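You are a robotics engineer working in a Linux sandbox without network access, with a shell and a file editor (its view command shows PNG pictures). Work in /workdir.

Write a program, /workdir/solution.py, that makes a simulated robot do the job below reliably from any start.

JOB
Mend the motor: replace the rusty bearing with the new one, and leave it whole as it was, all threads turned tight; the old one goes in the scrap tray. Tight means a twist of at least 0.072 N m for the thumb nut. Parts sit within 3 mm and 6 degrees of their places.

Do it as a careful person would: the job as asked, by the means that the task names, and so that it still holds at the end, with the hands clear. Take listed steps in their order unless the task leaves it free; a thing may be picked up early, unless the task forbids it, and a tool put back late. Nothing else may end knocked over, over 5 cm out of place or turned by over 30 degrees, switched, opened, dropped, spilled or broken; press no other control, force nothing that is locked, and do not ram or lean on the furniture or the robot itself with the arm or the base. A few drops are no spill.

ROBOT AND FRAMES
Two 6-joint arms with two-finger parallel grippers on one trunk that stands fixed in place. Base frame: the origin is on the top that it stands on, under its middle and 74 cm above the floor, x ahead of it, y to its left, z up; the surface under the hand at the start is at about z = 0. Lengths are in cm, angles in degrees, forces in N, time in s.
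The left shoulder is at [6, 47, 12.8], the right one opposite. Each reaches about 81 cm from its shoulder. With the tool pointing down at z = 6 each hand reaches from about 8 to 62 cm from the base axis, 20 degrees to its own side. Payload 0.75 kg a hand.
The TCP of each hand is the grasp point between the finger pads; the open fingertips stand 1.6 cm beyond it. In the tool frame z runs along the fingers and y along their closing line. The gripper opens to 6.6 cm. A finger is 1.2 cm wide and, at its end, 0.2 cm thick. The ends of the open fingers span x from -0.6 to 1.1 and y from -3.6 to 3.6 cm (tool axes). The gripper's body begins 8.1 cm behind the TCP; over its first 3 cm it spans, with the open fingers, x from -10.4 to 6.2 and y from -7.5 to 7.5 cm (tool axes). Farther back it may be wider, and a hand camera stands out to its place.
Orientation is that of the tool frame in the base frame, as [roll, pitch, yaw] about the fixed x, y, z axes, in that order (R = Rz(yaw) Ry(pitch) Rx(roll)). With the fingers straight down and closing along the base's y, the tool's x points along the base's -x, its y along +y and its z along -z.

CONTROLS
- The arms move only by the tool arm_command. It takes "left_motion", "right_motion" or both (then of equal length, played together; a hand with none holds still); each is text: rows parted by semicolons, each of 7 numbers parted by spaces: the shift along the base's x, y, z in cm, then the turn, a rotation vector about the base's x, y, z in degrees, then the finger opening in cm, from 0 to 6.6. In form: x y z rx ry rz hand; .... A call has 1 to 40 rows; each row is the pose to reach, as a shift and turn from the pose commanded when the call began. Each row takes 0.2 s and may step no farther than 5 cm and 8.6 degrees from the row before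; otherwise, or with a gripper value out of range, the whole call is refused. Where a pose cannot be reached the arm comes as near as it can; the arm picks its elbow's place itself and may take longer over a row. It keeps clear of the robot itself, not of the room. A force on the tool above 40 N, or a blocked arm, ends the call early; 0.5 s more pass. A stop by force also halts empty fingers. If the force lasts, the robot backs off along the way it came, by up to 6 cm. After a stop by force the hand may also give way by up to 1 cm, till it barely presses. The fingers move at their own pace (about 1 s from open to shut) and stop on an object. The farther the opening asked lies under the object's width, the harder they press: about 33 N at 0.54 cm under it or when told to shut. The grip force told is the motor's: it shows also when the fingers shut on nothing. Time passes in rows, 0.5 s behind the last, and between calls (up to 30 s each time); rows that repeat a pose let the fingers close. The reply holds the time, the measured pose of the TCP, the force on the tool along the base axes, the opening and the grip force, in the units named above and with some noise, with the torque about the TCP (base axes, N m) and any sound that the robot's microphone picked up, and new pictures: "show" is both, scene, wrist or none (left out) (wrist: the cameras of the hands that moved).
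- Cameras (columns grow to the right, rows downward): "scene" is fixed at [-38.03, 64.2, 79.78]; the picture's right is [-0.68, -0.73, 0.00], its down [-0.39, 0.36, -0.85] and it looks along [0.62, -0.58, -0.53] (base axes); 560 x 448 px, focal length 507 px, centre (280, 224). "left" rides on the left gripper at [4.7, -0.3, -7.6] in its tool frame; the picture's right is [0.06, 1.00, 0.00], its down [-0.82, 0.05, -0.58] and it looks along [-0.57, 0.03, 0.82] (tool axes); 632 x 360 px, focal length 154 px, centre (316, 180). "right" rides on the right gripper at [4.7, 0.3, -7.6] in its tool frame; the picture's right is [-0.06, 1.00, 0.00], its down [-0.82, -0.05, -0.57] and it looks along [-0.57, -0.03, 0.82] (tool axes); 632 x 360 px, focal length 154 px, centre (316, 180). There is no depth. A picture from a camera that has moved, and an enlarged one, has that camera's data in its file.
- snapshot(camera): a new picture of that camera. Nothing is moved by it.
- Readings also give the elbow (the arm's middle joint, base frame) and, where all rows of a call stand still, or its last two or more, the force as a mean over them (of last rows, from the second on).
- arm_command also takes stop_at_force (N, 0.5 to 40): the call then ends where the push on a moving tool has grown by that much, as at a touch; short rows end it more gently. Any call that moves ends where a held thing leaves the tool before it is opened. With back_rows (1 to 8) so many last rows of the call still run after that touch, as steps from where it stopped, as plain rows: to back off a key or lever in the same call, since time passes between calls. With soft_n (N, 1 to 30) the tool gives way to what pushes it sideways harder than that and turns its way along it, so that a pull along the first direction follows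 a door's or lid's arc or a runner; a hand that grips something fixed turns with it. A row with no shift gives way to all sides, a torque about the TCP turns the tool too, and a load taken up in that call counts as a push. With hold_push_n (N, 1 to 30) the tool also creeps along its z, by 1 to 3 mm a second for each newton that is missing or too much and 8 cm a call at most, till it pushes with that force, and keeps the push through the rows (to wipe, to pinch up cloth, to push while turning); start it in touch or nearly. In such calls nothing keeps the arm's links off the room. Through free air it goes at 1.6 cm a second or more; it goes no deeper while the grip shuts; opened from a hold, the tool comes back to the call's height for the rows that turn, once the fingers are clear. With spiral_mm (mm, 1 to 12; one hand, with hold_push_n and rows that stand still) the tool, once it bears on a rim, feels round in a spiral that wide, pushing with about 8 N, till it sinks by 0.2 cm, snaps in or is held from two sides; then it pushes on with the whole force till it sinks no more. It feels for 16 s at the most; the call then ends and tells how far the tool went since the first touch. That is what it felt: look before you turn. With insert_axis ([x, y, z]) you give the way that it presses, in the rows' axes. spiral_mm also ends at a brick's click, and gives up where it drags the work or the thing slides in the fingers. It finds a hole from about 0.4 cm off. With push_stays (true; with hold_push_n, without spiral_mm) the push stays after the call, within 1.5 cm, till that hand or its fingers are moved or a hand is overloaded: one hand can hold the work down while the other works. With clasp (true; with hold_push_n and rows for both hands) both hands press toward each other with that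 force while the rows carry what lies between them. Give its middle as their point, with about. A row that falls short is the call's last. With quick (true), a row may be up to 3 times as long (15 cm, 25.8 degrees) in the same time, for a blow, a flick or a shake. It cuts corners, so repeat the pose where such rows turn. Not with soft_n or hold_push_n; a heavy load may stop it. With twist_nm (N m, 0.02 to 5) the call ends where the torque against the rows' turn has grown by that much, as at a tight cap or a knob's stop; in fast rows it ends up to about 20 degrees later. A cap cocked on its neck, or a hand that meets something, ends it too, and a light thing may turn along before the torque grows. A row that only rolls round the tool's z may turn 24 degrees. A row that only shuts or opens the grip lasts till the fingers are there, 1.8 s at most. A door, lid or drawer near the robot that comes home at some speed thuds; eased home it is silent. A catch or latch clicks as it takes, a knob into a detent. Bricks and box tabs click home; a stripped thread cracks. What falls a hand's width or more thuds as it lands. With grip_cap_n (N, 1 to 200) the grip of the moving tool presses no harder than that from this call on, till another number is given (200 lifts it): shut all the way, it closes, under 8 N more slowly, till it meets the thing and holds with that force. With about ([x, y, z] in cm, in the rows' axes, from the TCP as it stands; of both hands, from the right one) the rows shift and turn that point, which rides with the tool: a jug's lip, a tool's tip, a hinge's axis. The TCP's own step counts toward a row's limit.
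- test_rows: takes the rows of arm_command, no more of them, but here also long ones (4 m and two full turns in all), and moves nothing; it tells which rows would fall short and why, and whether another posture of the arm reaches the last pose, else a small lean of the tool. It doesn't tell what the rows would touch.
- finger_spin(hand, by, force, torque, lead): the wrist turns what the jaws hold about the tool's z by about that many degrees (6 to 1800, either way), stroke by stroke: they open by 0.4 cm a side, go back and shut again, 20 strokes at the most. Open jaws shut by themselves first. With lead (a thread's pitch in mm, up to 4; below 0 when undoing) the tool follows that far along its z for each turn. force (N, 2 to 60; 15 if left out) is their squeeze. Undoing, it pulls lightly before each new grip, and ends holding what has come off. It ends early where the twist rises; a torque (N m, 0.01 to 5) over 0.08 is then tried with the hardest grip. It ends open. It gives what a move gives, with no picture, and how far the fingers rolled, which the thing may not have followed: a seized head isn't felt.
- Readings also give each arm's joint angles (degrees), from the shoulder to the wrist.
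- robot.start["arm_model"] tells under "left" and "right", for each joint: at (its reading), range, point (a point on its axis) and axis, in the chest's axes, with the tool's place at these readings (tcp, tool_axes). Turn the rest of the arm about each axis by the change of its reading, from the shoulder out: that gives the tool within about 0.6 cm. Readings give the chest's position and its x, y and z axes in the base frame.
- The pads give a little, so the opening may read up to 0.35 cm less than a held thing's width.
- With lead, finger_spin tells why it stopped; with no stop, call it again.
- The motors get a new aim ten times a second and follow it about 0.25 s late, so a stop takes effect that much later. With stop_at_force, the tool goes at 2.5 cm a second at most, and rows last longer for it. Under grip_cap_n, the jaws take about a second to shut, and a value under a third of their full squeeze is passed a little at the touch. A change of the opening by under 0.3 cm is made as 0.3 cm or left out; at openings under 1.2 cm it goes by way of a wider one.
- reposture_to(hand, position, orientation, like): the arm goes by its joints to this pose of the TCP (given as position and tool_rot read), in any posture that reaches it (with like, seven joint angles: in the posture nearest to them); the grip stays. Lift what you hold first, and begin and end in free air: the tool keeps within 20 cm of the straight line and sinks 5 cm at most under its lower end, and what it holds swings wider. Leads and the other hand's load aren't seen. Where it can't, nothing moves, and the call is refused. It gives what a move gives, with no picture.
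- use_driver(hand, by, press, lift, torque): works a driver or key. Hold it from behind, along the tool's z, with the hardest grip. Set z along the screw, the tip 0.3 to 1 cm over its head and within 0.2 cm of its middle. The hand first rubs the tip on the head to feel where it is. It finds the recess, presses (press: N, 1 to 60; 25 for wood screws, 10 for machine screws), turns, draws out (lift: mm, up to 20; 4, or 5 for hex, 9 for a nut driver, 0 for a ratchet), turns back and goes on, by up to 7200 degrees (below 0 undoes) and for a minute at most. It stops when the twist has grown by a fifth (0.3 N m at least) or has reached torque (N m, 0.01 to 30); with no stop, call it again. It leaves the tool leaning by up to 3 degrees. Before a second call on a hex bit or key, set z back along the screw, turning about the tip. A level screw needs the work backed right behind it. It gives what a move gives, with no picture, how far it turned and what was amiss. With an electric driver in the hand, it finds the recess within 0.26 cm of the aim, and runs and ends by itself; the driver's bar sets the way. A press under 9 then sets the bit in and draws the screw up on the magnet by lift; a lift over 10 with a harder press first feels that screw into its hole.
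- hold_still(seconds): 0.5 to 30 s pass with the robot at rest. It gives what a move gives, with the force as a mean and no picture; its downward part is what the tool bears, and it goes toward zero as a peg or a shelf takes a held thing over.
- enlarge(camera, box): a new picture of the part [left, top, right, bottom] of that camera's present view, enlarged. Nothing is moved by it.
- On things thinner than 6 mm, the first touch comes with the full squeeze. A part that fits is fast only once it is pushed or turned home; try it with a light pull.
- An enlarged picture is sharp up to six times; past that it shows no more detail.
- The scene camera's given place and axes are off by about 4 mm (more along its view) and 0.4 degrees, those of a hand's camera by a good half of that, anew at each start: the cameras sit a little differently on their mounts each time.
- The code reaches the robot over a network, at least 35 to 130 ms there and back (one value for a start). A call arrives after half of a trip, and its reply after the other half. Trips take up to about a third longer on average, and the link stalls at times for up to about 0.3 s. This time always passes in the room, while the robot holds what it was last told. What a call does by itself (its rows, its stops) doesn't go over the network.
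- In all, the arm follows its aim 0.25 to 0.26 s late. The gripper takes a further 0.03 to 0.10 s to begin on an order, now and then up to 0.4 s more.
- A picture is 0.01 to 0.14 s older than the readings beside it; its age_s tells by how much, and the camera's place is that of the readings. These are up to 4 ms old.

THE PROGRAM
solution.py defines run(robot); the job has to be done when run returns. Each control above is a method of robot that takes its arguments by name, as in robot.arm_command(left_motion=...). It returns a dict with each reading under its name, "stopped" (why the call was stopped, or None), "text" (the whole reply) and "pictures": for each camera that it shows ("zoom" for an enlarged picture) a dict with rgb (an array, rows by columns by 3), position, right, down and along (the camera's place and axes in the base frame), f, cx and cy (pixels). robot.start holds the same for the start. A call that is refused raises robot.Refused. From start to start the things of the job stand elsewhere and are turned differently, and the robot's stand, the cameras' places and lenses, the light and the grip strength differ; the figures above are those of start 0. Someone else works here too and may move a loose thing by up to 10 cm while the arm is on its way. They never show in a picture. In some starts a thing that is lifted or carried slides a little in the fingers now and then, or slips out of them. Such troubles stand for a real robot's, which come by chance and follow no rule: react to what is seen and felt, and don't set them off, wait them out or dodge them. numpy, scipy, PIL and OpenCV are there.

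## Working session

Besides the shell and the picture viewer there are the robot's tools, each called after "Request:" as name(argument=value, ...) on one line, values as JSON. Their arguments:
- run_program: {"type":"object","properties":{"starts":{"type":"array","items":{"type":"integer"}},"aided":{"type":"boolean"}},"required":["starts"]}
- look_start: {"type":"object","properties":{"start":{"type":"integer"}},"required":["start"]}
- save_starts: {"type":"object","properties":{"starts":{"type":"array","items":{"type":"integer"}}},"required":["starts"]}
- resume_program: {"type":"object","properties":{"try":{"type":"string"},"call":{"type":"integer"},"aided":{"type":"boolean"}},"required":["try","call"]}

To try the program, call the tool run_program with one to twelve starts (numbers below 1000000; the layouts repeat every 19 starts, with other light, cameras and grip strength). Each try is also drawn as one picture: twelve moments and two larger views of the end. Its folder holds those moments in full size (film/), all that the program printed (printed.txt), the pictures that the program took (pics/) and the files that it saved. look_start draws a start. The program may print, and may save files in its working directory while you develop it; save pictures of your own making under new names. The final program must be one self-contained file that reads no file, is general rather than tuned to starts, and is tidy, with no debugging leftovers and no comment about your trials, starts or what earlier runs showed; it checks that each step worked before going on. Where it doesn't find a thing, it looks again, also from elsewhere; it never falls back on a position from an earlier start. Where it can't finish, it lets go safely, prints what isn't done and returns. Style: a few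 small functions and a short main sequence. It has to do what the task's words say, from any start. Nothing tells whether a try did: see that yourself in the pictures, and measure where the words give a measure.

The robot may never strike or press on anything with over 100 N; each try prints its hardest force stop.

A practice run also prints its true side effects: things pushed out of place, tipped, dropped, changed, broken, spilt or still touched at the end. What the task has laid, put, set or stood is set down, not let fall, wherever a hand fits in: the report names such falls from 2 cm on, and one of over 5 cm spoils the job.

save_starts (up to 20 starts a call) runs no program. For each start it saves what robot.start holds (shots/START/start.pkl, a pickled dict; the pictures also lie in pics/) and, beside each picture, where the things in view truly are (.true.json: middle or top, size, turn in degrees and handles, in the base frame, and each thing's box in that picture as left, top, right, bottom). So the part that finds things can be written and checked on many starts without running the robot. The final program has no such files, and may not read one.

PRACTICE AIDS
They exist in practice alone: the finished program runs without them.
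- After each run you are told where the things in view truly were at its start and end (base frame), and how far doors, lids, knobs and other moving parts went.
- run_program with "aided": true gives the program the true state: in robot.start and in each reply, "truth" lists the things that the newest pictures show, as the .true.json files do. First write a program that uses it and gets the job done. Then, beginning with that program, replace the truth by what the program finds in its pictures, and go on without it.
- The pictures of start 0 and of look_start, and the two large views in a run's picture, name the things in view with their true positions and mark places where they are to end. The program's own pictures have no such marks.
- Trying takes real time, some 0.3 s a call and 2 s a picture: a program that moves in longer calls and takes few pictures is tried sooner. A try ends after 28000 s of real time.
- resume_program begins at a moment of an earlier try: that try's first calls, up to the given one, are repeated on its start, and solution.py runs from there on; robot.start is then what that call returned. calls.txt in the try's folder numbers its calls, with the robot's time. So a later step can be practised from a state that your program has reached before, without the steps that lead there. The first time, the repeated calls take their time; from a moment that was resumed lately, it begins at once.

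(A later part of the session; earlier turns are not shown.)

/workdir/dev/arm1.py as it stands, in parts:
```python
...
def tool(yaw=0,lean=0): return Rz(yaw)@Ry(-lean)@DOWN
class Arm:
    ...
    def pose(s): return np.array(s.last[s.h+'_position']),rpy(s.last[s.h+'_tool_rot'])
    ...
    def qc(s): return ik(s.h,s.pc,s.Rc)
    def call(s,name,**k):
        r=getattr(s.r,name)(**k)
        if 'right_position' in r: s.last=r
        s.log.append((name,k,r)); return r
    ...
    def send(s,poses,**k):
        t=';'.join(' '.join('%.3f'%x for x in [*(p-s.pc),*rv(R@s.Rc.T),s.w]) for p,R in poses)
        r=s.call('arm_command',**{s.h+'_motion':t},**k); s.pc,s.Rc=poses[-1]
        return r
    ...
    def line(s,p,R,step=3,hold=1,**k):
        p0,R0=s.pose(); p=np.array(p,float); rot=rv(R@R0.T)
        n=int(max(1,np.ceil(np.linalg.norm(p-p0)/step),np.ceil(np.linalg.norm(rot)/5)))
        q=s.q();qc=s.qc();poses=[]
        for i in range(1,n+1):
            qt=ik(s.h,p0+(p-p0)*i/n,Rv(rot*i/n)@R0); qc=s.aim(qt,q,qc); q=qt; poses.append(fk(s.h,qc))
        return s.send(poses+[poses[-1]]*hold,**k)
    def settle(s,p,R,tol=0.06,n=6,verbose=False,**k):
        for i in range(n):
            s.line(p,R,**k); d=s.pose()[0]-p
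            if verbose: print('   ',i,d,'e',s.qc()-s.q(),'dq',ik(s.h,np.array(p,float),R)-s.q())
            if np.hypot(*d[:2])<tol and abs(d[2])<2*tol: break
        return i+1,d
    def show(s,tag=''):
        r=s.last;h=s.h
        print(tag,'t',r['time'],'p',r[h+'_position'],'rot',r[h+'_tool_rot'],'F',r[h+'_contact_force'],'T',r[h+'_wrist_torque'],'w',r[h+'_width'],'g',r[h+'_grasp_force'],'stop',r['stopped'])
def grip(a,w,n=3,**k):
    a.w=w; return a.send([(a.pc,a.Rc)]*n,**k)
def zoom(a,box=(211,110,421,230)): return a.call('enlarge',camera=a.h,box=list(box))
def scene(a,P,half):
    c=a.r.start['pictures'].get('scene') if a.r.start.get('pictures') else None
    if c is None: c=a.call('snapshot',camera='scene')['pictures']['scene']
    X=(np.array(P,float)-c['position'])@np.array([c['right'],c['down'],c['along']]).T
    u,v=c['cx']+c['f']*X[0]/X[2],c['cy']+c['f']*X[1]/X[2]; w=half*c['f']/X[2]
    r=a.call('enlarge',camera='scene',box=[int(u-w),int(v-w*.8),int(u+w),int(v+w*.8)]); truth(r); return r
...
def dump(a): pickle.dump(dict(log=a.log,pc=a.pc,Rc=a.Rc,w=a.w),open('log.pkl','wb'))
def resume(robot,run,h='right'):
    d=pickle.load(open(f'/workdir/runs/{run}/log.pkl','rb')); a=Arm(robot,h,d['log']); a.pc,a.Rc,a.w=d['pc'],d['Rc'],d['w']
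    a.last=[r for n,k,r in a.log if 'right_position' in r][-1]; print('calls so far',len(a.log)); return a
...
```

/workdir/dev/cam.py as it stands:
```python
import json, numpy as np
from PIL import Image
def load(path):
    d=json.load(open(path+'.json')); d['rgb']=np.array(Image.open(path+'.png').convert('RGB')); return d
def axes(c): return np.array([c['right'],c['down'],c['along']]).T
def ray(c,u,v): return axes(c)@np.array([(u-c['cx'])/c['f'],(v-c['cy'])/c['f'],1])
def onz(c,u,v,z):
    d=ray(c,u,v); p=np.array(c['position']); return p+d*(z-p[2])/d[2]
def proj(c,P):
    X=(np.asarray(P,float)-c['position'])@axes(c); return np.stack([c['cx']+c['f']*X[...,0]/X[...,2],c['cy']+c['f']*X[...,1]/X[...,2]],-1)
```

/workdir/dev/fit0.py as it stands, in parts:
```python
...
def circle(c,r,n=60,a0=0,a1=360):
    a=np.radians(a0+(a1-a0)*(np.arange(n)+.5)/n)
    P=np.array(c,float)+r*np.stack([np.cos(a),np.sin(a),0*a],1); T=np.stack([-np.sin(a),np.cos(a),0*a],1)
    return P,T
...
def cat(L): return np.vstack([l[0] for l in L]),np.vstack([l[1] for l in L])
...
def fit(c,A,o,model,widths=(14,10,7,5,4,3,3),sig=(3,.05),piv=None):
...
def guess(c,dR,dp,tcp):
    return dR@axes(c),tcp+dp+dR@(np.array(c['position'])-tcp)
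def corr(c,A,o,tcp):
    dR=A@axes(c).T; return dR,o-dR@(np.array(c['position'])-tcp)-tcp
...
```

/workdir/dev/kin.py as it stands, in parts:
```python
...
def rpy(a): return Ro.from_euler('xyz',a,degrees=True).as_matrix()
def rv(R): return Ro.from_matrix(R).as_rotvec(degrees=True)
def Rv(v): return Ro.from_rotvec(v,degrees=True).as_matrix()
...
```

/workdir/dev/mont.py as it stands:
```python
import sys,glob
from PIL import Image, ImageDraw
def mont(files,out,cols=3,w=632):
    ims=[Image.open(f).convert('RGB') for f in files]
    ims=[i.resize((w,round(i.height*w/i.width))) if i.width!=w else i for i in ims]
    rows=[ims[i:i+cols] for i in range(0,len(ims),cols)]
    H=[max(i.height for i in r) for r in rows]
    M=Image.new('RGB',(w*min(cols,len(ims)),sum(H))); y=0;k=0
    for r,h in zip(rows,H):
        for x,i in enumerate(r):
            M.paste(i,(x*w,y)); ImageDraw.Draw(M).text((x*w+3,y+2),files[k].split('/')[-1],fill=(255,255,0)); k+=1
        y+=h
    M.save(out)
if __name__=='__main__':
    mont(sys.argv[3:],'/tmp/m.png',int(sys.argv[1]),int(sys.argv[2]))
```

View /tmp/m.png

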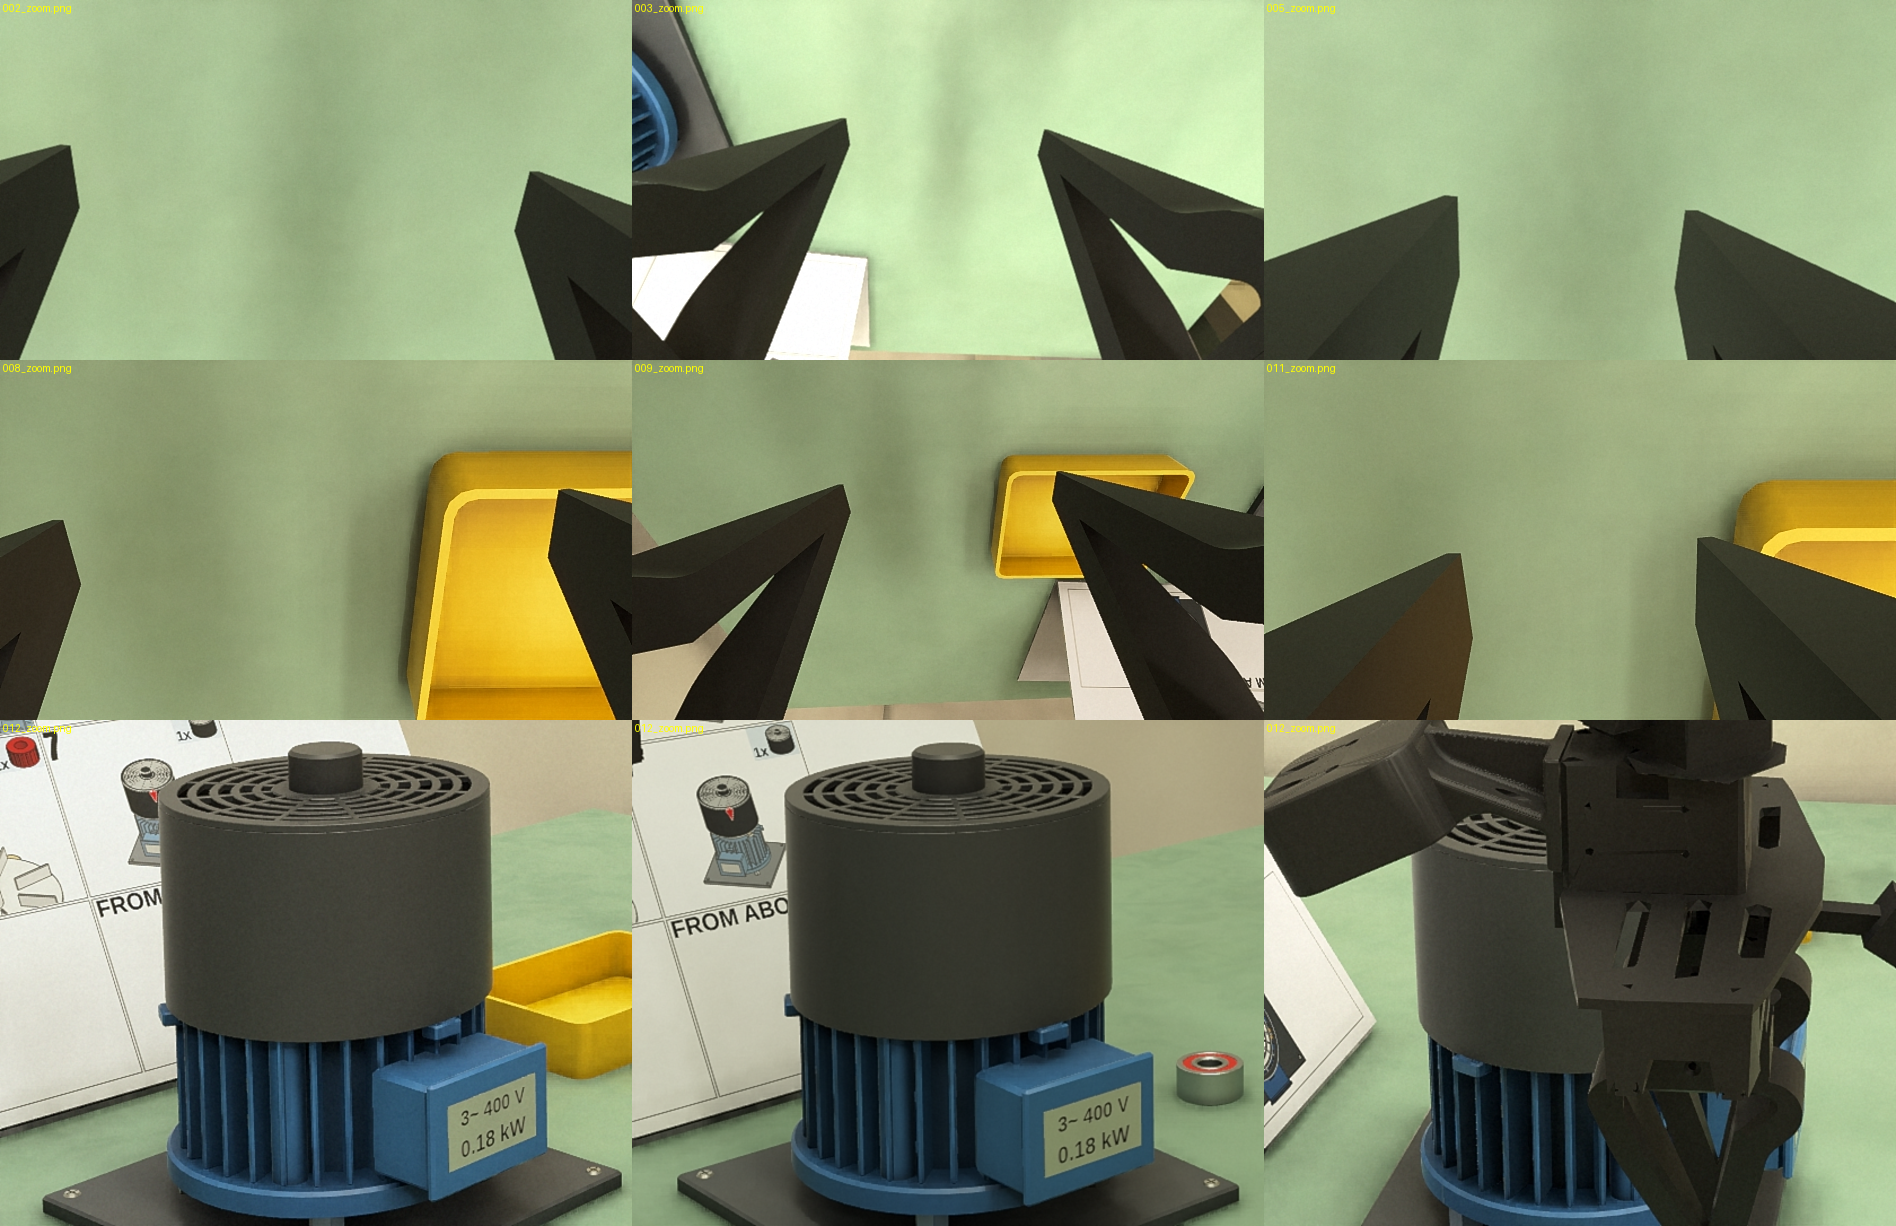

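```bash
cd /workdir; cat > /tmp/a.py <<'E'
import sys,pickle; sys.path.insert(0,'/workdir/dev')
from fit0 import *
def corners(c):
    g=cv2.GaussianBlur(c['rgb'].max(2).astype(np.float32),(0,0),.8); up=cv2.resize(g,None,fx=4,fy=4,interpolation=cv2.INTER_CUBIC)
    m=(up<(np.percentile(g,15)+np.percentile(g,70))/2).astype(np.uint8)
    cs=sorted(cv2.findContours(m,cv2.RETR_EXTERNAL,cv2.CHAIN_APPROX_NONE)[0],key=cv2.contourArea)[-2:]
    cs=sorted([k[:,0]/4+.125 for k in cs],key=lambda k:k[:,0].mean()); out=[]
    for k,s in zip(cs,(1,-1)):
        out.append([k[np.argmax(k@[s*.8,-.6])],k[np.argmax(k@[s*1,.0])]])
    return out
res={}
for s in (2,14,18,6,12,16):
    L=pickle.load(open(f'runs/008_start{s}/log.pkl','rb'))['log']
    for i,h,j in ((1,'left',0),(4,'left',3),(6,'right',5),(9,'right',8)):
        c=L[i][2]['pictures']['zoom']; r=L[j][2]; p=np.array(r[h+'_position']); R=rpy(r[h+'_tool_rot']); w=r[h+'_width']
        A=R.T@axes(c); o=R.T@(np.array(c['position'])-p)
        K=corners(c); row=[]
        for k in range(2):
            d=[A@[(K[f][k][0]-c['cx'])/c['f'],(K[f][k][1]-c['cy'])/c['f'],1] for f in range(2)]
            # points o+t d with equal z and y gap w
            t=np.linalg.solve([[d[0][2],-d[1][2]],[-d[0][1],d[1][1]]],[0,w]); P=[o+t[f]*d[f] for f in range(2)]
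            row+=[*((P[0]+P[1])/2),P[0][0]-P[1][0]]
        print(s,h,w,np.array(row), o if s==2 else '', A.T.round(3).tolist() if s==2 and w>5 else '')
        res.setdefault(w>5,[]).append(row)
for k in res: print(k,np.mean(res[k],0),np.std(res[k],0))
E
python3 /tmp/a.py
```

```text
2 left 6.6 [ -4.09   5.73  18.12   6.02 -10.08   7.52  23.     4.86] [ 4.74 -0.45 -7.6 ] [[0.06, 0.998, -0.0], [-0.817, 0.049, -0.575], [-0.573, 0.035, 0.818]]
2 left 2.53 [ 0.39 -0.25  1.84  0.02 -0.63 -0.24  1.89 -0.02] [ 4.75 -0.45 -7.6 ] 
2 right 6.6 [ -5.51  -1.34  19.83   3.   -17.13  -2.16  28.31   3.68] [ 4.77  0.24 -7.56] [[-0.06, 0.998, -0.0], [-0.817, -0.049, -0.575], [-0.574, -0.034, 0.818]]
2 right 2.47 [ 0.83  0.01  1.42 -0.02 -0.21 -0.    1.48 -0.03] [ 4.77  0.23 -7.57] 
14 left 6.59 [ -8.45  10.88  31.24   6.89 -13.14  12.53  35.6   10.38]  
14 left 2.49 [ 0.8  -0.27  1.62  0.01 -0.21 -0.26  1.67 -0.03]  
14 right 6.59 [-28.86 -27.17  76.09  -8.04 -70.1  -51.27 141.43 -16.73]  
14 right 2.55 [ 0.58  0.12  1.76 -0.03 -0.37  0.12  1.78 -0.17]  
18 left 6.6 [ -8.3   10.56  30.36   5.98 -14.78  13.67  38.67   9.93]  
18 left 2.54 [ 0.83 -0.23  1.64  0.03 -0.18 -0.23  1.69  0.01]  
18 right 6.6 [-3.59  4.91 17.6   4.76 -4.96  4.92 17.72  7.43]  
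18 right 2.51 [ 0.98 -0.32  3.09 -1.54  0.41 -0.32  3.07 -2.68]  
6 left 6.59 [-5.18  8.74 24.22  5.8  -6.92  8.76 24.28  9.14]  
6 left 2.54 [ 1.01 -0.14  1.63  0.01 -0.01 -0.14  1.68 -0.01]  
6 right 6.59 [-10.55 -10.88  28.45  -0.99 -19.5  -14.67  37.89  -1.55]  
6 right 2.46 [ 0.86 -0.04  1.39 -0.01 -0.12 -0.05  1.43 -0.12]  
12 left 6.6 [ -9.98  14.2   37.41   9.85 -13.04  14.73  38.73  14.98]  
12 left 2.56 [ 0.77 -0.15  1.49  0.02 -0.24 -0.14  1.53 -0.01]  
12 right 6.6 [-0.2   2.02  7.93  2.94 -3.17  2.09  8.19  0.44]  
12 right 2.48 [ 0.8   0.06  1.91 -0.01 -0.17  0.05  1.95 -0.12]  
16 left 6.6 [-5.97  6.85 24.37  5.78 -7.92  7.   24.9   9.02]  
16 left 2.5 [ 0.71 -0.59  2.01  0.03 -0.29 -0.59  2.04  0.  ]  
16 right 6.6 [ 0.07  1.92  6.48  2.74 -5.75  2.37  7.84 -4.5 ]  
16 right 2.55 [ 0.82  0.19  1.58  0.   -0.14  0.18  1.6  -0.14]  
True [ -7.55   2.2   26.84   3.73 -15.54   0.46  35.55   3.92] [ 7.2  10.88 17.24  4.38 17.15 17.38 33.57  8.19]
False [ 0.78 -0.13  1.78 -0.12 -0.18 -0.14  1.82 -0.28] [0.16 0.21 0.43 0.43 0.23 0.21 0.42 0.73]
```

```bash
cd /workdir; sed -i 's/np.percentile(g,15)/np.percentile(g,3)/; s/print(s,h,w,np.array(row), o if.*/print(s,h,w,np.array(row),o,rv(A@A0[h].T) if h in A0 else A0.setdefault(h,A) is None, (np.array(K).reshape(4,2)-[c["cx"],c["cy"]]).ravel()*154.1\/c["f"])/; s/^res={}/res={};A0={}/; s/((1,.left.,0),(4,.left.,3),(6,.right.,5),(9,.right.,8))/((1,"left",0),(6,"right",5))/' /tmp/a.py; python3 /tmp/a.py
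```

```text
2 left 6.6 [ 0.36 -0.24  1.87  0.01 -0.63 -0.24  1.88  0.  ] [ 4.74 -0.45 -7.6 ] False [-50.84 -30.67 -48.91 -17.5   47.96 -25.08  44.73 -12.6 ]
2 right 6.6 [ 0.87  0.03  1.32 -0.02 -0.1   0.02  1.32 -0.11] [ 4.77  0.24 -7.56] False [-52.4  -27.66 -48.64 -13.62  54.25 -34.01  52.05 -20.45]
14 left 6.59 [ 0.79 -0.27  1.6   0.02 -0.18 -0.27  1.61 -0.01] [ 4.73 -0.46 -7.59] [-0.08 -0.04  0.  ] [-53.48 -35.41 -51.27 -21.42  50.11 -29.38  46.67 -16.47]
14 right 6.59 [ 0.59  0.14  1.68 -0.02 -0.4   0.13  1.69 -0.06] [ 4.75  0.26 -7.58] [-0.03  0.02  0.05] [-48.31 -26.59 -44.93 -13.25  53.34 -32.61  51.13 -19.22]
18 left 6.6 [ 0.84 -0.24  1.68  0.05 -0.14 -0.24  1.69  0.04] [ 4.75 -0.45 -7.58] [ 0.1  -0.06  0.  ] [-52.56 -36.7  -50.46 -22.55  50.76 -30.03  47.21 -16.8 ]
18 right 6.6 [ 0.79 -0.12  1.73 -0.02 -0.21 -0.12  1.74 -0.05] [ 4.78  0.21 -7.61] [ 0.09 -0.07 -0.08] [-51.7  -29.7  -48.1  -16.2   50.33 -35.51  48.28 -21.85]
6 left 6.59 [ 1.03 -0.15  1.63  0.01  0.04 -0.15  1.65 -0.02] [ 4.75 -0.5  -7.59] [-0.1   0.06 -0.04] [-51.22 -38.58 -49.12 -24.11  53.34 -32.56  49.57 -19.06]
6 right 6.59 [ 0.85 -0.05  1.33 -0.01 -0.13 -0.06  1.33 -0.05] [ 4.77  0.23 -7.59] [-0.1   0.04 -0.05] [-53.53 -27.71 -49.77 -13.95  52.48 -33.85  50.38 -19.92]
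12 left 6.6 [ 0.83 -0.14  1.4   0.02 -0.16 -0.13  1.42  0.  ] [ 4.78 -0.44 -7.6 ] [ 0.04 -0.06 -0.09] [-52.35 -34.33 -50.09 -19.97  52.91 -27.98  49.2  -14.54]
12 right 6.6 [ 0.83  0.04  1.9  -0.02 -0.15  0.04  1.91 -0.04] [ 4.81  0.21 -7.58] [ 0.07 -0.02 -0.09] [-48.69 -30.73 -45.36 -17.6   52.32 -36.54  50.27 -23.09]
16 left 6.6 [ 0.67 -0.54  2.02  0.05 -0.31 -0.54  2.03  0.01] [ 4.76 -0.43 -7.59] [ 0.02 -0.09  0.07] [-55.63 -36.37 -53.42 -22.61  43.98 -30.13  40.91 -17.55]
16 right 6.6 [ 0.82  0.2   1.54  0.   -0.15  0.19  1.55 -0.02] [ 4.78  0.27 -7.6 ] [ 0.02 -0.04  0.08] [-48.74 -28.95 -45.36 -15.61  55.38 -34.92  53.12 -21.31]
True [ 0.77 -0.11  1.64  0.01 -0.21 -0.11  1.65 -0.03] [0.16 0.19 0.21 0.02 0.16 0.19 0.21 0.04]
```

```bash
cd /workdir; cat > /tmp/a.py <<'E'
import sys,pickle; sys.path.insert(0,'/workdir/dev')
from fit0 import *
c=load('runs/007_start0/pics/047_zoom'); p=np.array([25.46,-1.62,20.09]); R=rpy([-174.6,1.6,-176.9]); w=6.59
A=R.T@axes(c); o=R.T@(np.array(c['position'])-p)
K=np.array([[(341,421),(361,497)],[(932,384),(921,460)]])/2
for k in range(2):
    d=[A@[(K[f][k][0]-c['cx'])/c['f'],(K[f][k][1]-c['cy'])/c['f'],1] for f in range(2)]
    t=np.linalg.solve([[d[0][2],-d[1][2]],[-d[0][1],d[1][1]]],[0,w]); P=[o+t[f]*d[f] for f in range(2)]
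    print((P[0]+P[1])/2)
M=np.array([25,-1,0.])
nuts=[M+[5.4*np.cos(a),5.4*np.sin(a),13.4] for a in np.radians([0,120,240])]
model=cat([circle(M+[0,0,13.85],5.2,120),circle(M+[0,0,17.1],1.0,30,-100,100),circle(nuts[1],.85,20,20,200),circle(nuts[2],.85,20,160,340)])
A,o=guess(c,Rv([3.6,.4,-2.8]),np.array([-1,1,.25]),p)
A,o,q=fit(c,A,o,model); dR,dp=corr(c,A,o,p); print(rv(dR),dp,q)
E
python3 /tmp/a.py
```

```text
[ 0.69 -0.02  2.08]
[-0.26 -0.03  2.1 ]
[ 3.59  0.29 -3.36] [-1.03  1.01  0.29] 0.7368421052631579
```

```bash
cd /workdir; cat > solution.py <<'E'
import sys,os,time
sys.path.insert(0,'/workdir/dev')
from arm1 import *
def run(robot):
    a=resume(robot,'007_start0')
    dR=Rv([3.6,.3,-3.3]); dp=np.array([-.97,1.0,-.15]); R=dR.T@tool(0)
    P=lambda z: np.array([25,-1,z])-dp
    a.w=3.5
    a.settle(P(19.5),R,n=3,tol=.1); a.show()
    a.settle(P(17.8),R,n=3,tol=.1); a.show(); zoom(a,(263,120,368,180)); scene(a,[25,-1,17],4)
    grip(a,0,n=1); a.show('grip'); zoom(a,(263,120,368,180)); scene(a,[25,-1,17],4)
    for i in range(8):
        a.send([(a.pc+[0,0,.3],a.Rc)]*2); a.show('pull')
        if i%2: scene(a,[25,-1,17],4)
    dump(a)
E
```

```text
(no output)
```

Request:
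resume_program(try="007_start0", call=44, aided=true)

```text
start 0: the program ran to its end; ended at 44 s after 27 calls; force stops 0; side effects: mo collar is still touched; picture: runs/009_start0/film.png
truly, at the start (base frame, cm): new bearing middle [9.5, -6.6, 0.8], turned -85.0 degrees; fan wheel middle [25.0, -1.0, 14.8], turned -90.0 degrees; fan cowl middle [25.0, -1.0, 14.3], turned -90.0 degrees; scrap tray top [22.8, -25.6, 0.4], turned 146.0 degrees; scrap tray middle [22.8, -25.6, 1.4], turned 146.0 degrees; leaflet middle [49.1, -6.4, 13.3], turned -87.0 degrees
truly, at the end (base frame, cm): new bearing middle [9.5, -6.6, 0.8], turned -85.0 degrees; end shield middle [25.7, -1.0, 12.1], turned -90.0 degrees; fan wheel middle [25.0, -1.0, 14.8], turned -90.0 degrees; thumb nut middle [30.4, -1.0, 12.5], turned -90.0 degrees; thumb nut middle [22.3, 3.7, 12.5], turned -90.0 degrees; thumb nut middle [22.3, -5.7, 12.5], turned -90.0 degrees; fan collar middle [25.0, -1.1, 19.3], turned -90.0 degrees; fan cowl middle [34.6, -40.1, 5.1], turned -91.0 degrees; scrap tray top [22.8, -25.6, 0.4], turned 146.0 degrees; leaflet middle [49.1, -6.4, 13.3], turned -87.0 degrees; scrap tray middle [22.8, -25.6, 1.4], turned 146.0 degrees
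.0, 0)]
pull t 36.9 p [25.92, -1.96, 18.1] rot [-176.3, -0.2, -176.5] F [0.1, 0.2, -8.8] T [0.21, -0.08, -0.02] w 1.89 g 32.7 stop None
pull t 37.9 p [25.93, -1.96, 18.1] rot [-176.3, -0.2, -176.5] F [-4.0, -8.7, -23.0] T [0.22, -0.21, -0.02] w 1.89 g 33.0 stop None
    [('new bearing', [9.5, -6.6, 0.8], -85.0, 0), ('end shield', [25.7, -1.0, 12.1], -90.0, 0), ('fan wheel', [25.0, -1.0, 14.8], -90.0, 0), ('thumb nut', [30.4, -1.0, 12.5], -90.0, 0), ('thumb nut', [22.3, 3.7, 12.5], -90.0, 0), ('thumb nut', [22.3, -5.7, 12.5], -90.0, 0), ('fan collar', [25.0, -1.0, 16.5], -90.0, 0), ('fan cowl', [34.6, -40.1, 5.1], -91.0, 0)]
pull t 38.9 p [25.94, -1.99, 18.85] rot [-176.5, -0.1, -176.5] F [-0.5, -0.2, -5.5] T [0.28, -0.06, -0.01] w 1.89 g 32.9 stop None
pull t 39.9 p [25.94, -1.96, 19.29] rot [-176.7, 0.0, -176.5] F [0.3, 2.1, -2.9] T [0.21, -0.03, 0.0] w 1.89 g 33.1 stop None
    [('new bearing', [9.5, -6.6, 0.8], -85.0, 0), ('end shield', [25.7, -1.0, 12.1], -90.0, 0), ('fan wheel', [25.0, -1.0, 14.8], -90.0, 0), ('thumb nut', [30.4, -1.0, 12.5], -90.0, 0), ('thumb nut', [22.3, 3.7, 12.5], -90.0, 0), ('thumb nut', [22.3, -5.7, 12.5], -90.0, 0), ('fan collar', [25.0, -1.0, 17.7], -90.0, 1), ('fan cowl', [34.6, -40.1, 5.1], -91.0, 0)]
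pull t 41.0 p [25.91, -2.03, 19.57] rot [-176.6, 0.0, -176.5] F [-1.4, -1.3, -5.4] T [0.23, 0.0, -0.03] w 1.89 g 33.4 stop None
pull t 42.0 p [25.94, -1.99, 20.14] rot [-176.9, 0.1, -176.6] F [-1.7, -3.1, -4.7] T [0.26, -0.03, -0.04] w 1.89 g 33.0 stop None
    [('new bearing', [9.5, -6.6, 0.8], -85.0, 0), ('end shield', [25.7, -1.0, 12.1], -90.0, 0), ('fan wheel', [25.0, -1.0, 14.8], -90.0, 0), ('thumb nut', [30.4, -1.0, 12.5], -90.0, 0), ('thumb nut', [22.3, 3.7, 12.5], -90.0, 0), ('thumb nut', [22.3, -5.7, 12.5], -90.0, 0), ('fan collar', [25.0, -1.0, 18.6], -90.0, 1), ('fan cowl', [34.6, -40.1, 5.1], -91.0, 0)]
pull t 43.1 p [25.89, -2.04, 20.4] rot [-176.9, 0.1, -176.6] F [-2.2, -4.0, -5.2] T [0.28, -0.06, -0.04] w 1.89 g 33.1 stop None
pull t 44.0 p [25.89, -2.07, 20.85] rot [-177.0, 0.2, -176.6] F [-1.7, -5.6, -5.7] T [0.27, -0.06, 0.03] w 1.89 g 33.2 stop None
    [('new bearing', [9.5, -6.6, 0.8], -85.0, 0), ('end shield', [25.7, -1.0, 12.1], -90.0, 0), ('fan wheel', [25.0, -1.0, 14.8], -90.0, 0), ('thumb nut', [30.4, -1.0, 12.5], -90.0, 0), ('thumb nut', [22.3, 3.7, 12.5], -90.0, 0), ('thumb nut', [22.3, -5.7, 12.5], -90.0, 0), ('fan collar', [25.0, -1.1, 19.3], -90.0, 1), ('fan cowl', [34.6, -40.1, 5.1], -91.0, 0)]
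```

```bash
cd /workdir; grep -v "^    \[" runs/009_start0/printed.txt | head -5; python3 dev/mont.py 3 500 $(ls runs/009_start0/pics/0*zoom.png | sed -n '1,4p;6p;8p'); cat >> dev/arm1.py <<'E'
_seen={}
def truth(r,skip=('leaflet','scrap tray')):
    out=[]
    for t in r.get('truth',[]):
        if t['name'] in skip: continue
        k=(t['name'],*t['centre'],t['yaw'],t['tilt'])
        if k not in _seen: out.append(k); _seen[k]=1
    if out: print('   ',out)
E
```

```text
calls so far 44
 t 31.4 p [25.96, -1.98, 19.75] rot [-177.0, 0.4, -176.5] F [6.2, 16.0, 4.6] T [-0.27, 0.06, 0.03] w 3.51 g 0.1 stop None
 t 34.4 p [25.94, -2.0, 17.95] rot [-176.0, -0.3, -176.8] F [-0.5, 0.6, -4.6] T [0.25, -0.18, -0.03] w 3.51 g 0.0 stop None
grip t 35.8 p [25.92, -1.97, 18.09] rot [-176.3, -0.2, -176.5] F [5.5, 14.1, 0.8] T [-0.25, 0.13, -0.04] w 1.89 g 32.5 stop None
pull t 36.9 p [25.92, -1.96, 18.1] rot [-176.3, -0.2, -176.5] F [0.1, 0.2, -8.8] T [0.21, -0.08, -0.02] w 1.89 g 32.7 stop None
```

View /tmp/m.png

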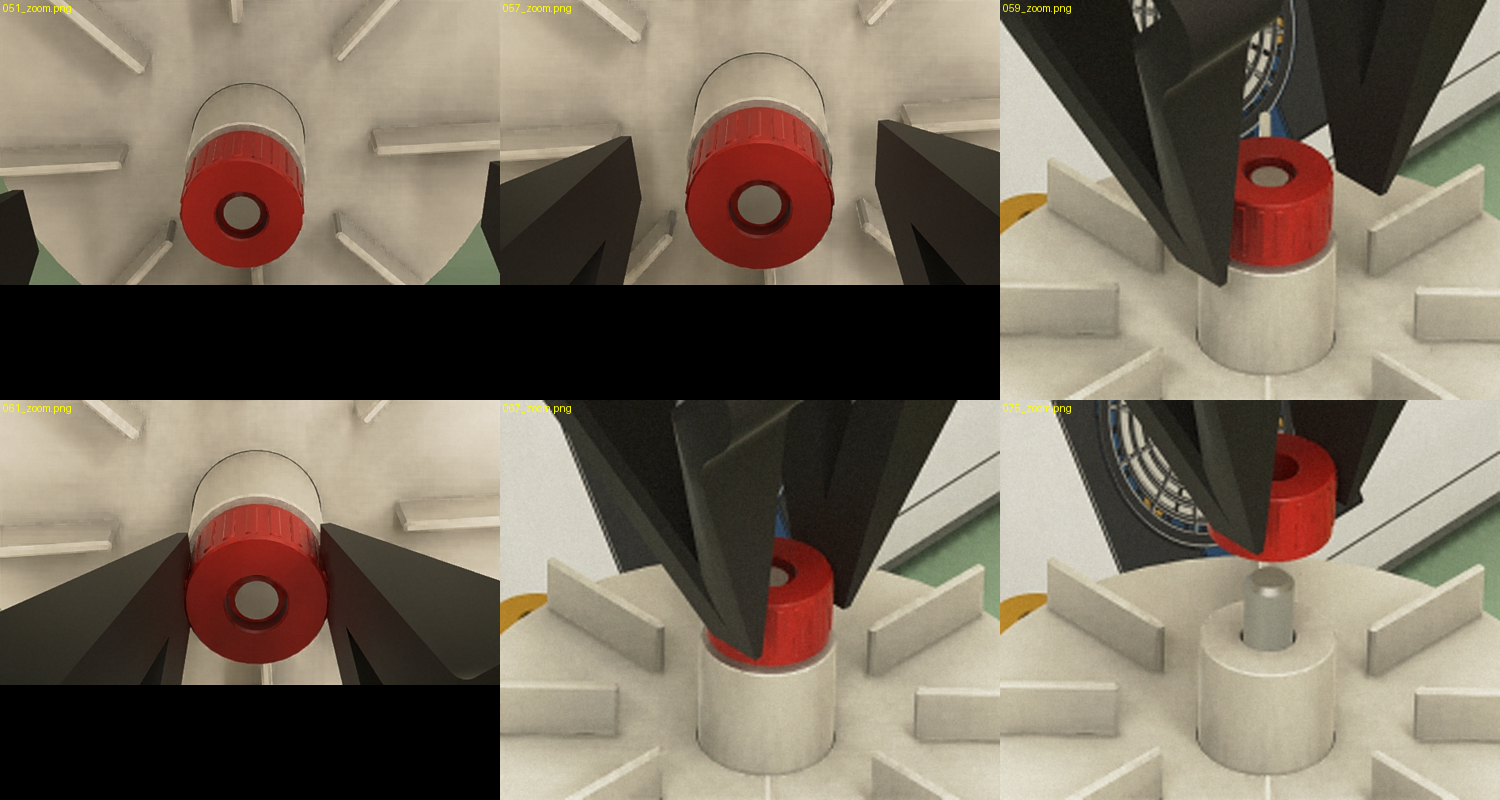

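```bash
cd /workdir; cat >> dev/arm1.py <<'E'
def sync(a):
    p,R=a.pose()
    r=a.call('reposture_to',hand=a.h,position=[float(x) for x in p],orientation=[float(x) for x in Ro.from_matrix(R).as_euler('xyz',degrees=True)],like=list(a.last[a.h+'_joint angles']))
    a.pc,a.Rc=p,R
def extra(r):
    print('   >',[l for l in r['text'].splitlines() if not l.startswith(('left_','right_','chest','time','right joints','left joints'))])
E
cat > solution.py <<'E'
import sys,os,time
sys.path.insert(0,'/workdir/dev')
from arm1 import *
def run(robot):
    a=resume(robot,'009_start0')
    dR=Rv([3.6,.3,-3.3]); dp=np.array([-.97,1.0,-.15]); R=dR.T@tool(0)
    P=lambda z,x=25,y=-1: np.array([x,y,z])-dp
    zoom(a,(263,120,368,180))
    a.line(P(22,14,-18),R); a.line(P(3.2,14,-18),R); a.show(); zoom(a,(263,120,368,180))
    r=a.send([(a.pc,a.Rc)]*8,hold_push_n=3); a.show('push'); extra(r); scene(a,[14,-18,1],4)
    grip(a,3.5,n=1); a.show('open')
    a.send([(a.pc+[0,0,z],a.Rc) for z in (1,2,4)]); a.show('up'); print(a.pc,a.qc()-a.q()); zoom(a,(263,100,368,160))
    sync(a); a.show('sync'); print(a.qc()-a.q())
    a.line(P(22,14,-18),R); a.line(P(22),R); zoom(a,(211,80,421,200))
    a.w=3.3
    a.settle(P(18),R,n=3,tol=.1); zoom(a,(263,120,368,180))
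    a.settle(P(16.2),R,n=3,tol=.1); a.show()
    grip(a,0,n=1); a.show('grip'); zoom(a,(263,120,368,180)); scene(a,[25,-1,15],6)
    for i in range(4):
        a.send([(a.pc+[0,0,.4],a.Rc)]*2); a.show('pull')
    scene(a,[25,-1,15],6)
    a.line(P(21),R); a.show(); scene(a,[25,-1,15],6)
    a.line(P(21,5,-27),R); a.line(P(3.6,5,-27),R); a.show(); zoom(a,(211,80,421,200))
    r=a.send([(a.pc,a.Rc)]*8,hold_push_n=3); a.show('push'); extra(r)
    grip(a,3.5,n=1); a.send([(a.pc+[0,0,z],a.Rc) for z in (1,2,4)]); sync(a); zoom(a,(211,80,421,200)); scene(a,[5,-27,1],8)
    a.line(P(22,5,-27),R); a.line(P(22),R); a.w=6.6; a.settle(P(20),R,n=1); a.show(); zoom(a,(211,60,421,180)); scene(a,[25,-1,13],8)
    dump(a)
E
```

```text
(no output)
```

Request:
resume_program(try="009_start0", call=71, aided=true)

```text
start 0: the program ran to its end; ended at 87 s after 50 calls; force stops 0; side effects: none; picture: runs/010_start0/film.png
truly, at the start (base frame, cm): new bearing middle [9.5, -6.6, 0.8], turned -85.0 degrees; fan wheel middle [25.0, -1.0, 14.8], turned -90.0 degrees; fan cowl middle [25.0, -1.0, 14.3], turned -90.0 degrees; scrap tray top [22.8, -25.6, 0.4], turned 146.0 degrees; scrap tray middle [22.8, -25.6, 1.4], turned 146.0 degrees; leaflet middle [49.1, -6.4, 13.3], turned -87.0 degrees
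truly, at the end (base frame, cm): new bearing middle [9.5, -6.6, 0.8], turned -85.0 degrees; end shield middle [25.7, -1.0, 12.1], turned -90.0 degrees; fan wheel middle [4.3, -27.2, 1.1], turned -91.0 degrees; thumb nut middle [30.4, -1.0, 12.5], turned -90.0 degrees; thumb nut middle [22.3, 3.7, 12.5], turned -90.0 degrees; thumb nut middle [22.3, -5.7, 12.5], turned -90.0 degrees; fan collar middle [14.0, -18.3, 0.6], turned -92.0 degrees; fan cowl middle [34.6, -40.1, 5.1], turned -91.0 degrees; scrap tray top [22.8, -25.6, 0.4], turned 146.0 degrees; leaflet middle [49.1, -6.4, 13.3], turned -87.0 degrees; scrap tray middle [22.8, -25.6, 1.4], turned 146.0 degrees
 -0.02] w 1.89 g 32.9 stop None
push t 50.8 p [15.01, -19.11, 2.22] rot [-176.2, 0.3, -176.7] F [-0.1, 1.2, 3.9] T [-0.23, 0.12, -0.04] w 1.89 g 33.4 stop None
   > []
    [('new bearing', 9.5, -6.6, 0.8, -85.0, 0), ('end shield', 25.7, -1.0, 12.1, -90.0, 0), ('fan wheel', 25.0, -1.0, 14.8, -90.0, 0), ('thumb nut', 30.4, -1.0, 12.5, -90.0, 0), ('thumb nut', 22.3, 3.7, 12.5, -90.0, 0), ('thumb nut', 22.3, -5.7, 12.5, -90.0, 0), ('fan collar', 14.0, -18.3, 0.7, -92.0, 1), ('fan cowl', 34.6, -40.1, 5.1, -91.0, 0)]
open t 52.0 p [15.03, -19.19, 2.14] rot [-176.2, 0.4, -176.7] F [0.8, 1.7, 4.2] T [-0.21, 0.12, -0.03] w 3.49 g 0.0 stop None
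up t 53.1 p [14.89, -19.71, 5.03] rot [-174.6, -0.2, -176.8] F [0.0, -0.4, -5.0] T [0.23, -0.09, 0.0] w 3.49 g 0.1 stop None
[ 14.99 -18.96   7.28] [ 0.18 -2.55 -2.17  0.15  2.7  -0.02]
sync t 54.0 p [14.9, -19.72, 5.06] rot [-174.4, -0.2, -176.7] F [0.0, 0.9, 3.7] T [-0.27, 0.03, -0.01] w 3.49 g 0.0 stop None
[-0.03 -0.07  0.14  0.08 -0.26  0.03]
 t 64.2 p [26.04, -2.06, 15.96] rot [-175.7, 0.1, -176.6] F [-4.8, -8.9, -2.3] T [-0.05, 0.0, 0.01] w 3.17 g 0.1 stop None
grip t 65.2 p [26.02, -1.93, 15.94] rot [-176.0, 0.2, -176.5] F [-0.1, 1.3, 2.5] T [-0.18, 0.06, -0.03] w 2.08 g 32.6 stop None
    [('fan wheel', 25.0, -1.0, 14.8, -89.0, 0), ('fan collar', 14.0, -18.3, 0.6, -92.0, 0)]
pull t 66.3 p [26.03, -1.94, 16.18] rot [-175.9, 0.1, -176.6] F [-6.5, -12.5, -4.3] T [0.23, -0.13, 0.02] w 2.08 g 33.5 stop None
pull t 67.3 p [26.04, -1.95, 16.48] rot [-175.9, 0.1, -176.6] F [-4.2, -10.9, -5.4] T [0.24, -0.1, 0.01] w 2.08 g 33.2 stop None
pull t 68.2 p [26.05, -1.95, 16.94] rot [-175.9, 0.1, -176.6] F [-6.5, -11.6, -5.2] T [0.21, -0.12, -0.04] w 2.08 g 32.9 stop None
pull t 69.2 p [26.05, -1.91, 17.38] rot [-176.0, 0.1, -176.6] F [-6.3, -13.1, -5.2] T [0.25, -0.1, 0.0] w 2.08 g 33.1 stop None
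    [('fan wheel', 25.0, -1.0, 16.2, -89.0, 0)]
 t 70.5 p [26.05, -2.03, 20.65] rot [-176.0, 0.1, -176.8] F [-5.5, -14.2, -7.1] T [0.24, -0.08, 0.02] w 2.08 g 32.6 stop None
    [('fan wheel', 25.0, -1.1, 19.5, -89.0, 0)]
 t 75.6 p [5.93, -28.01, 3.78] rot [-176.7, 0.3, -176.8] F [-0.9, 0.2, 4.1] T [-0.25, 0.0, -0.01] w 2.08 g 33.0 stop None
push t 77.8 p [5.93, -28.03, 3.3] rot [-176.8, 0.3, -176.8] F [0.2, -0.1, 5.0] T [-0.26, 0.02, -0.02] w 2.08 g 33.0 stop None
   > []
    [('fan wheel', 4.3, -27.2, 1.1, -91.0, 0)]
 t 86.8 p [26.0, -2.03, 20.03] rot [-176.3, 0.0, -176.7] F [6.5, 16.3, 4.2] T [-0.27, 0.05, 0.03] w 6.57 g 0.0 stop None
```

```bash
cd /workdir; d=$(ls -d runs/*|tail -1); echo $d; cat $d/printed.txt | head -12; tail -1 $d/calls.txt; python3 dev/mont.py 3 632 $(ls $d/pics/0*zoom.png $d/pics/1*zoom.png | tail -13 | sed -n '1p;3p;4p;6p;7p;10p;11p;12p;13p')
```

```text
runs/010_start0
calls so far 71
 t 48.6 p [15.04, -19.11, 3.18] rot [-176.2, 0.3, -176.8] F [1.0, 0.7, 4.7] T [-0.26, 0.13, -0.02] w 1.89 g 32.9 stop None
push t 50.8 p [15.01, -19.11, 2.22] rot [-176.2, 0.3, -176.7] F [-0.1, 1.2, 3.9] T [-0.23, 0.12, -0.04] w 1.89 g 33.4 stop None
   > []
    [('new bearing', 9.5, -6.6, 0.8, -85.0, 0), ('end shield', 25.7, -1.0, 12.1, -90.0, 0), ('fan wheel', 25.0, -1.0, 14.8, -90.0, 0), ('thumb nut', 30.4, -1.0, 12.5, -90.0, 0), ('thumb nut', 22.3, 3.7, 12.5, -90.0, 0), ('thumb nut', 22.3, -5.7, 12.5, -90.0, 0), ('fan collar', 14.0, -18.3, 0.7, -92.0, 1), ('fan cowl', 34.6, -40.1, 5.1, -91.0, 0)]
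open t 52.0 p [15.03, -19.19, 2.14] rot [-176.2, 0.4, -176.7] F [0.8, 1.7, 4.2] T [-0.21, 0.12, -0.03] w 3.49 g 0.0 stop None
up t 53.1 p [14.89, -19.71, 5.03] rot [-174.6, -0.2, -176.8] F [0.0, -0.4, -5.0] T [0.23, -0.09, 0.0] w 3.49 g 0.1 stop None
[ 14.99 -18.96   7.28] [ 0.18 -2.55 -2.17  0.15  2.7  -0.02]
sync t 54.0 p [14.9, -19.72, 5.06] rot [-174.4, -0.2, -176.7] F [0.0, 0.9, 3.7] T [-0.27, 0.03, -0.01] w 3.49 g 0.0 stop None
[-0.03 -0.07  0.14  0.08 -0.26  0.03]
 t 64.2 p [26.04, -2.06, 15.96] rot [-175.7, 0.1, -176.6] F [-4.8, -8.9, -2.3] T [-0.05, 0.0, 0.01] w 3.17 g 0.1 stop None
grip t 65.2 p [26.02, -1.93, 15.94] rot [-176.0, 0.2, -176.5] F [-0.1, 1.3, 2.5] T [-0.18, 0.06, -0.03] w 2.08 g 32.6 stop None
121 87.0 s enlarge
```

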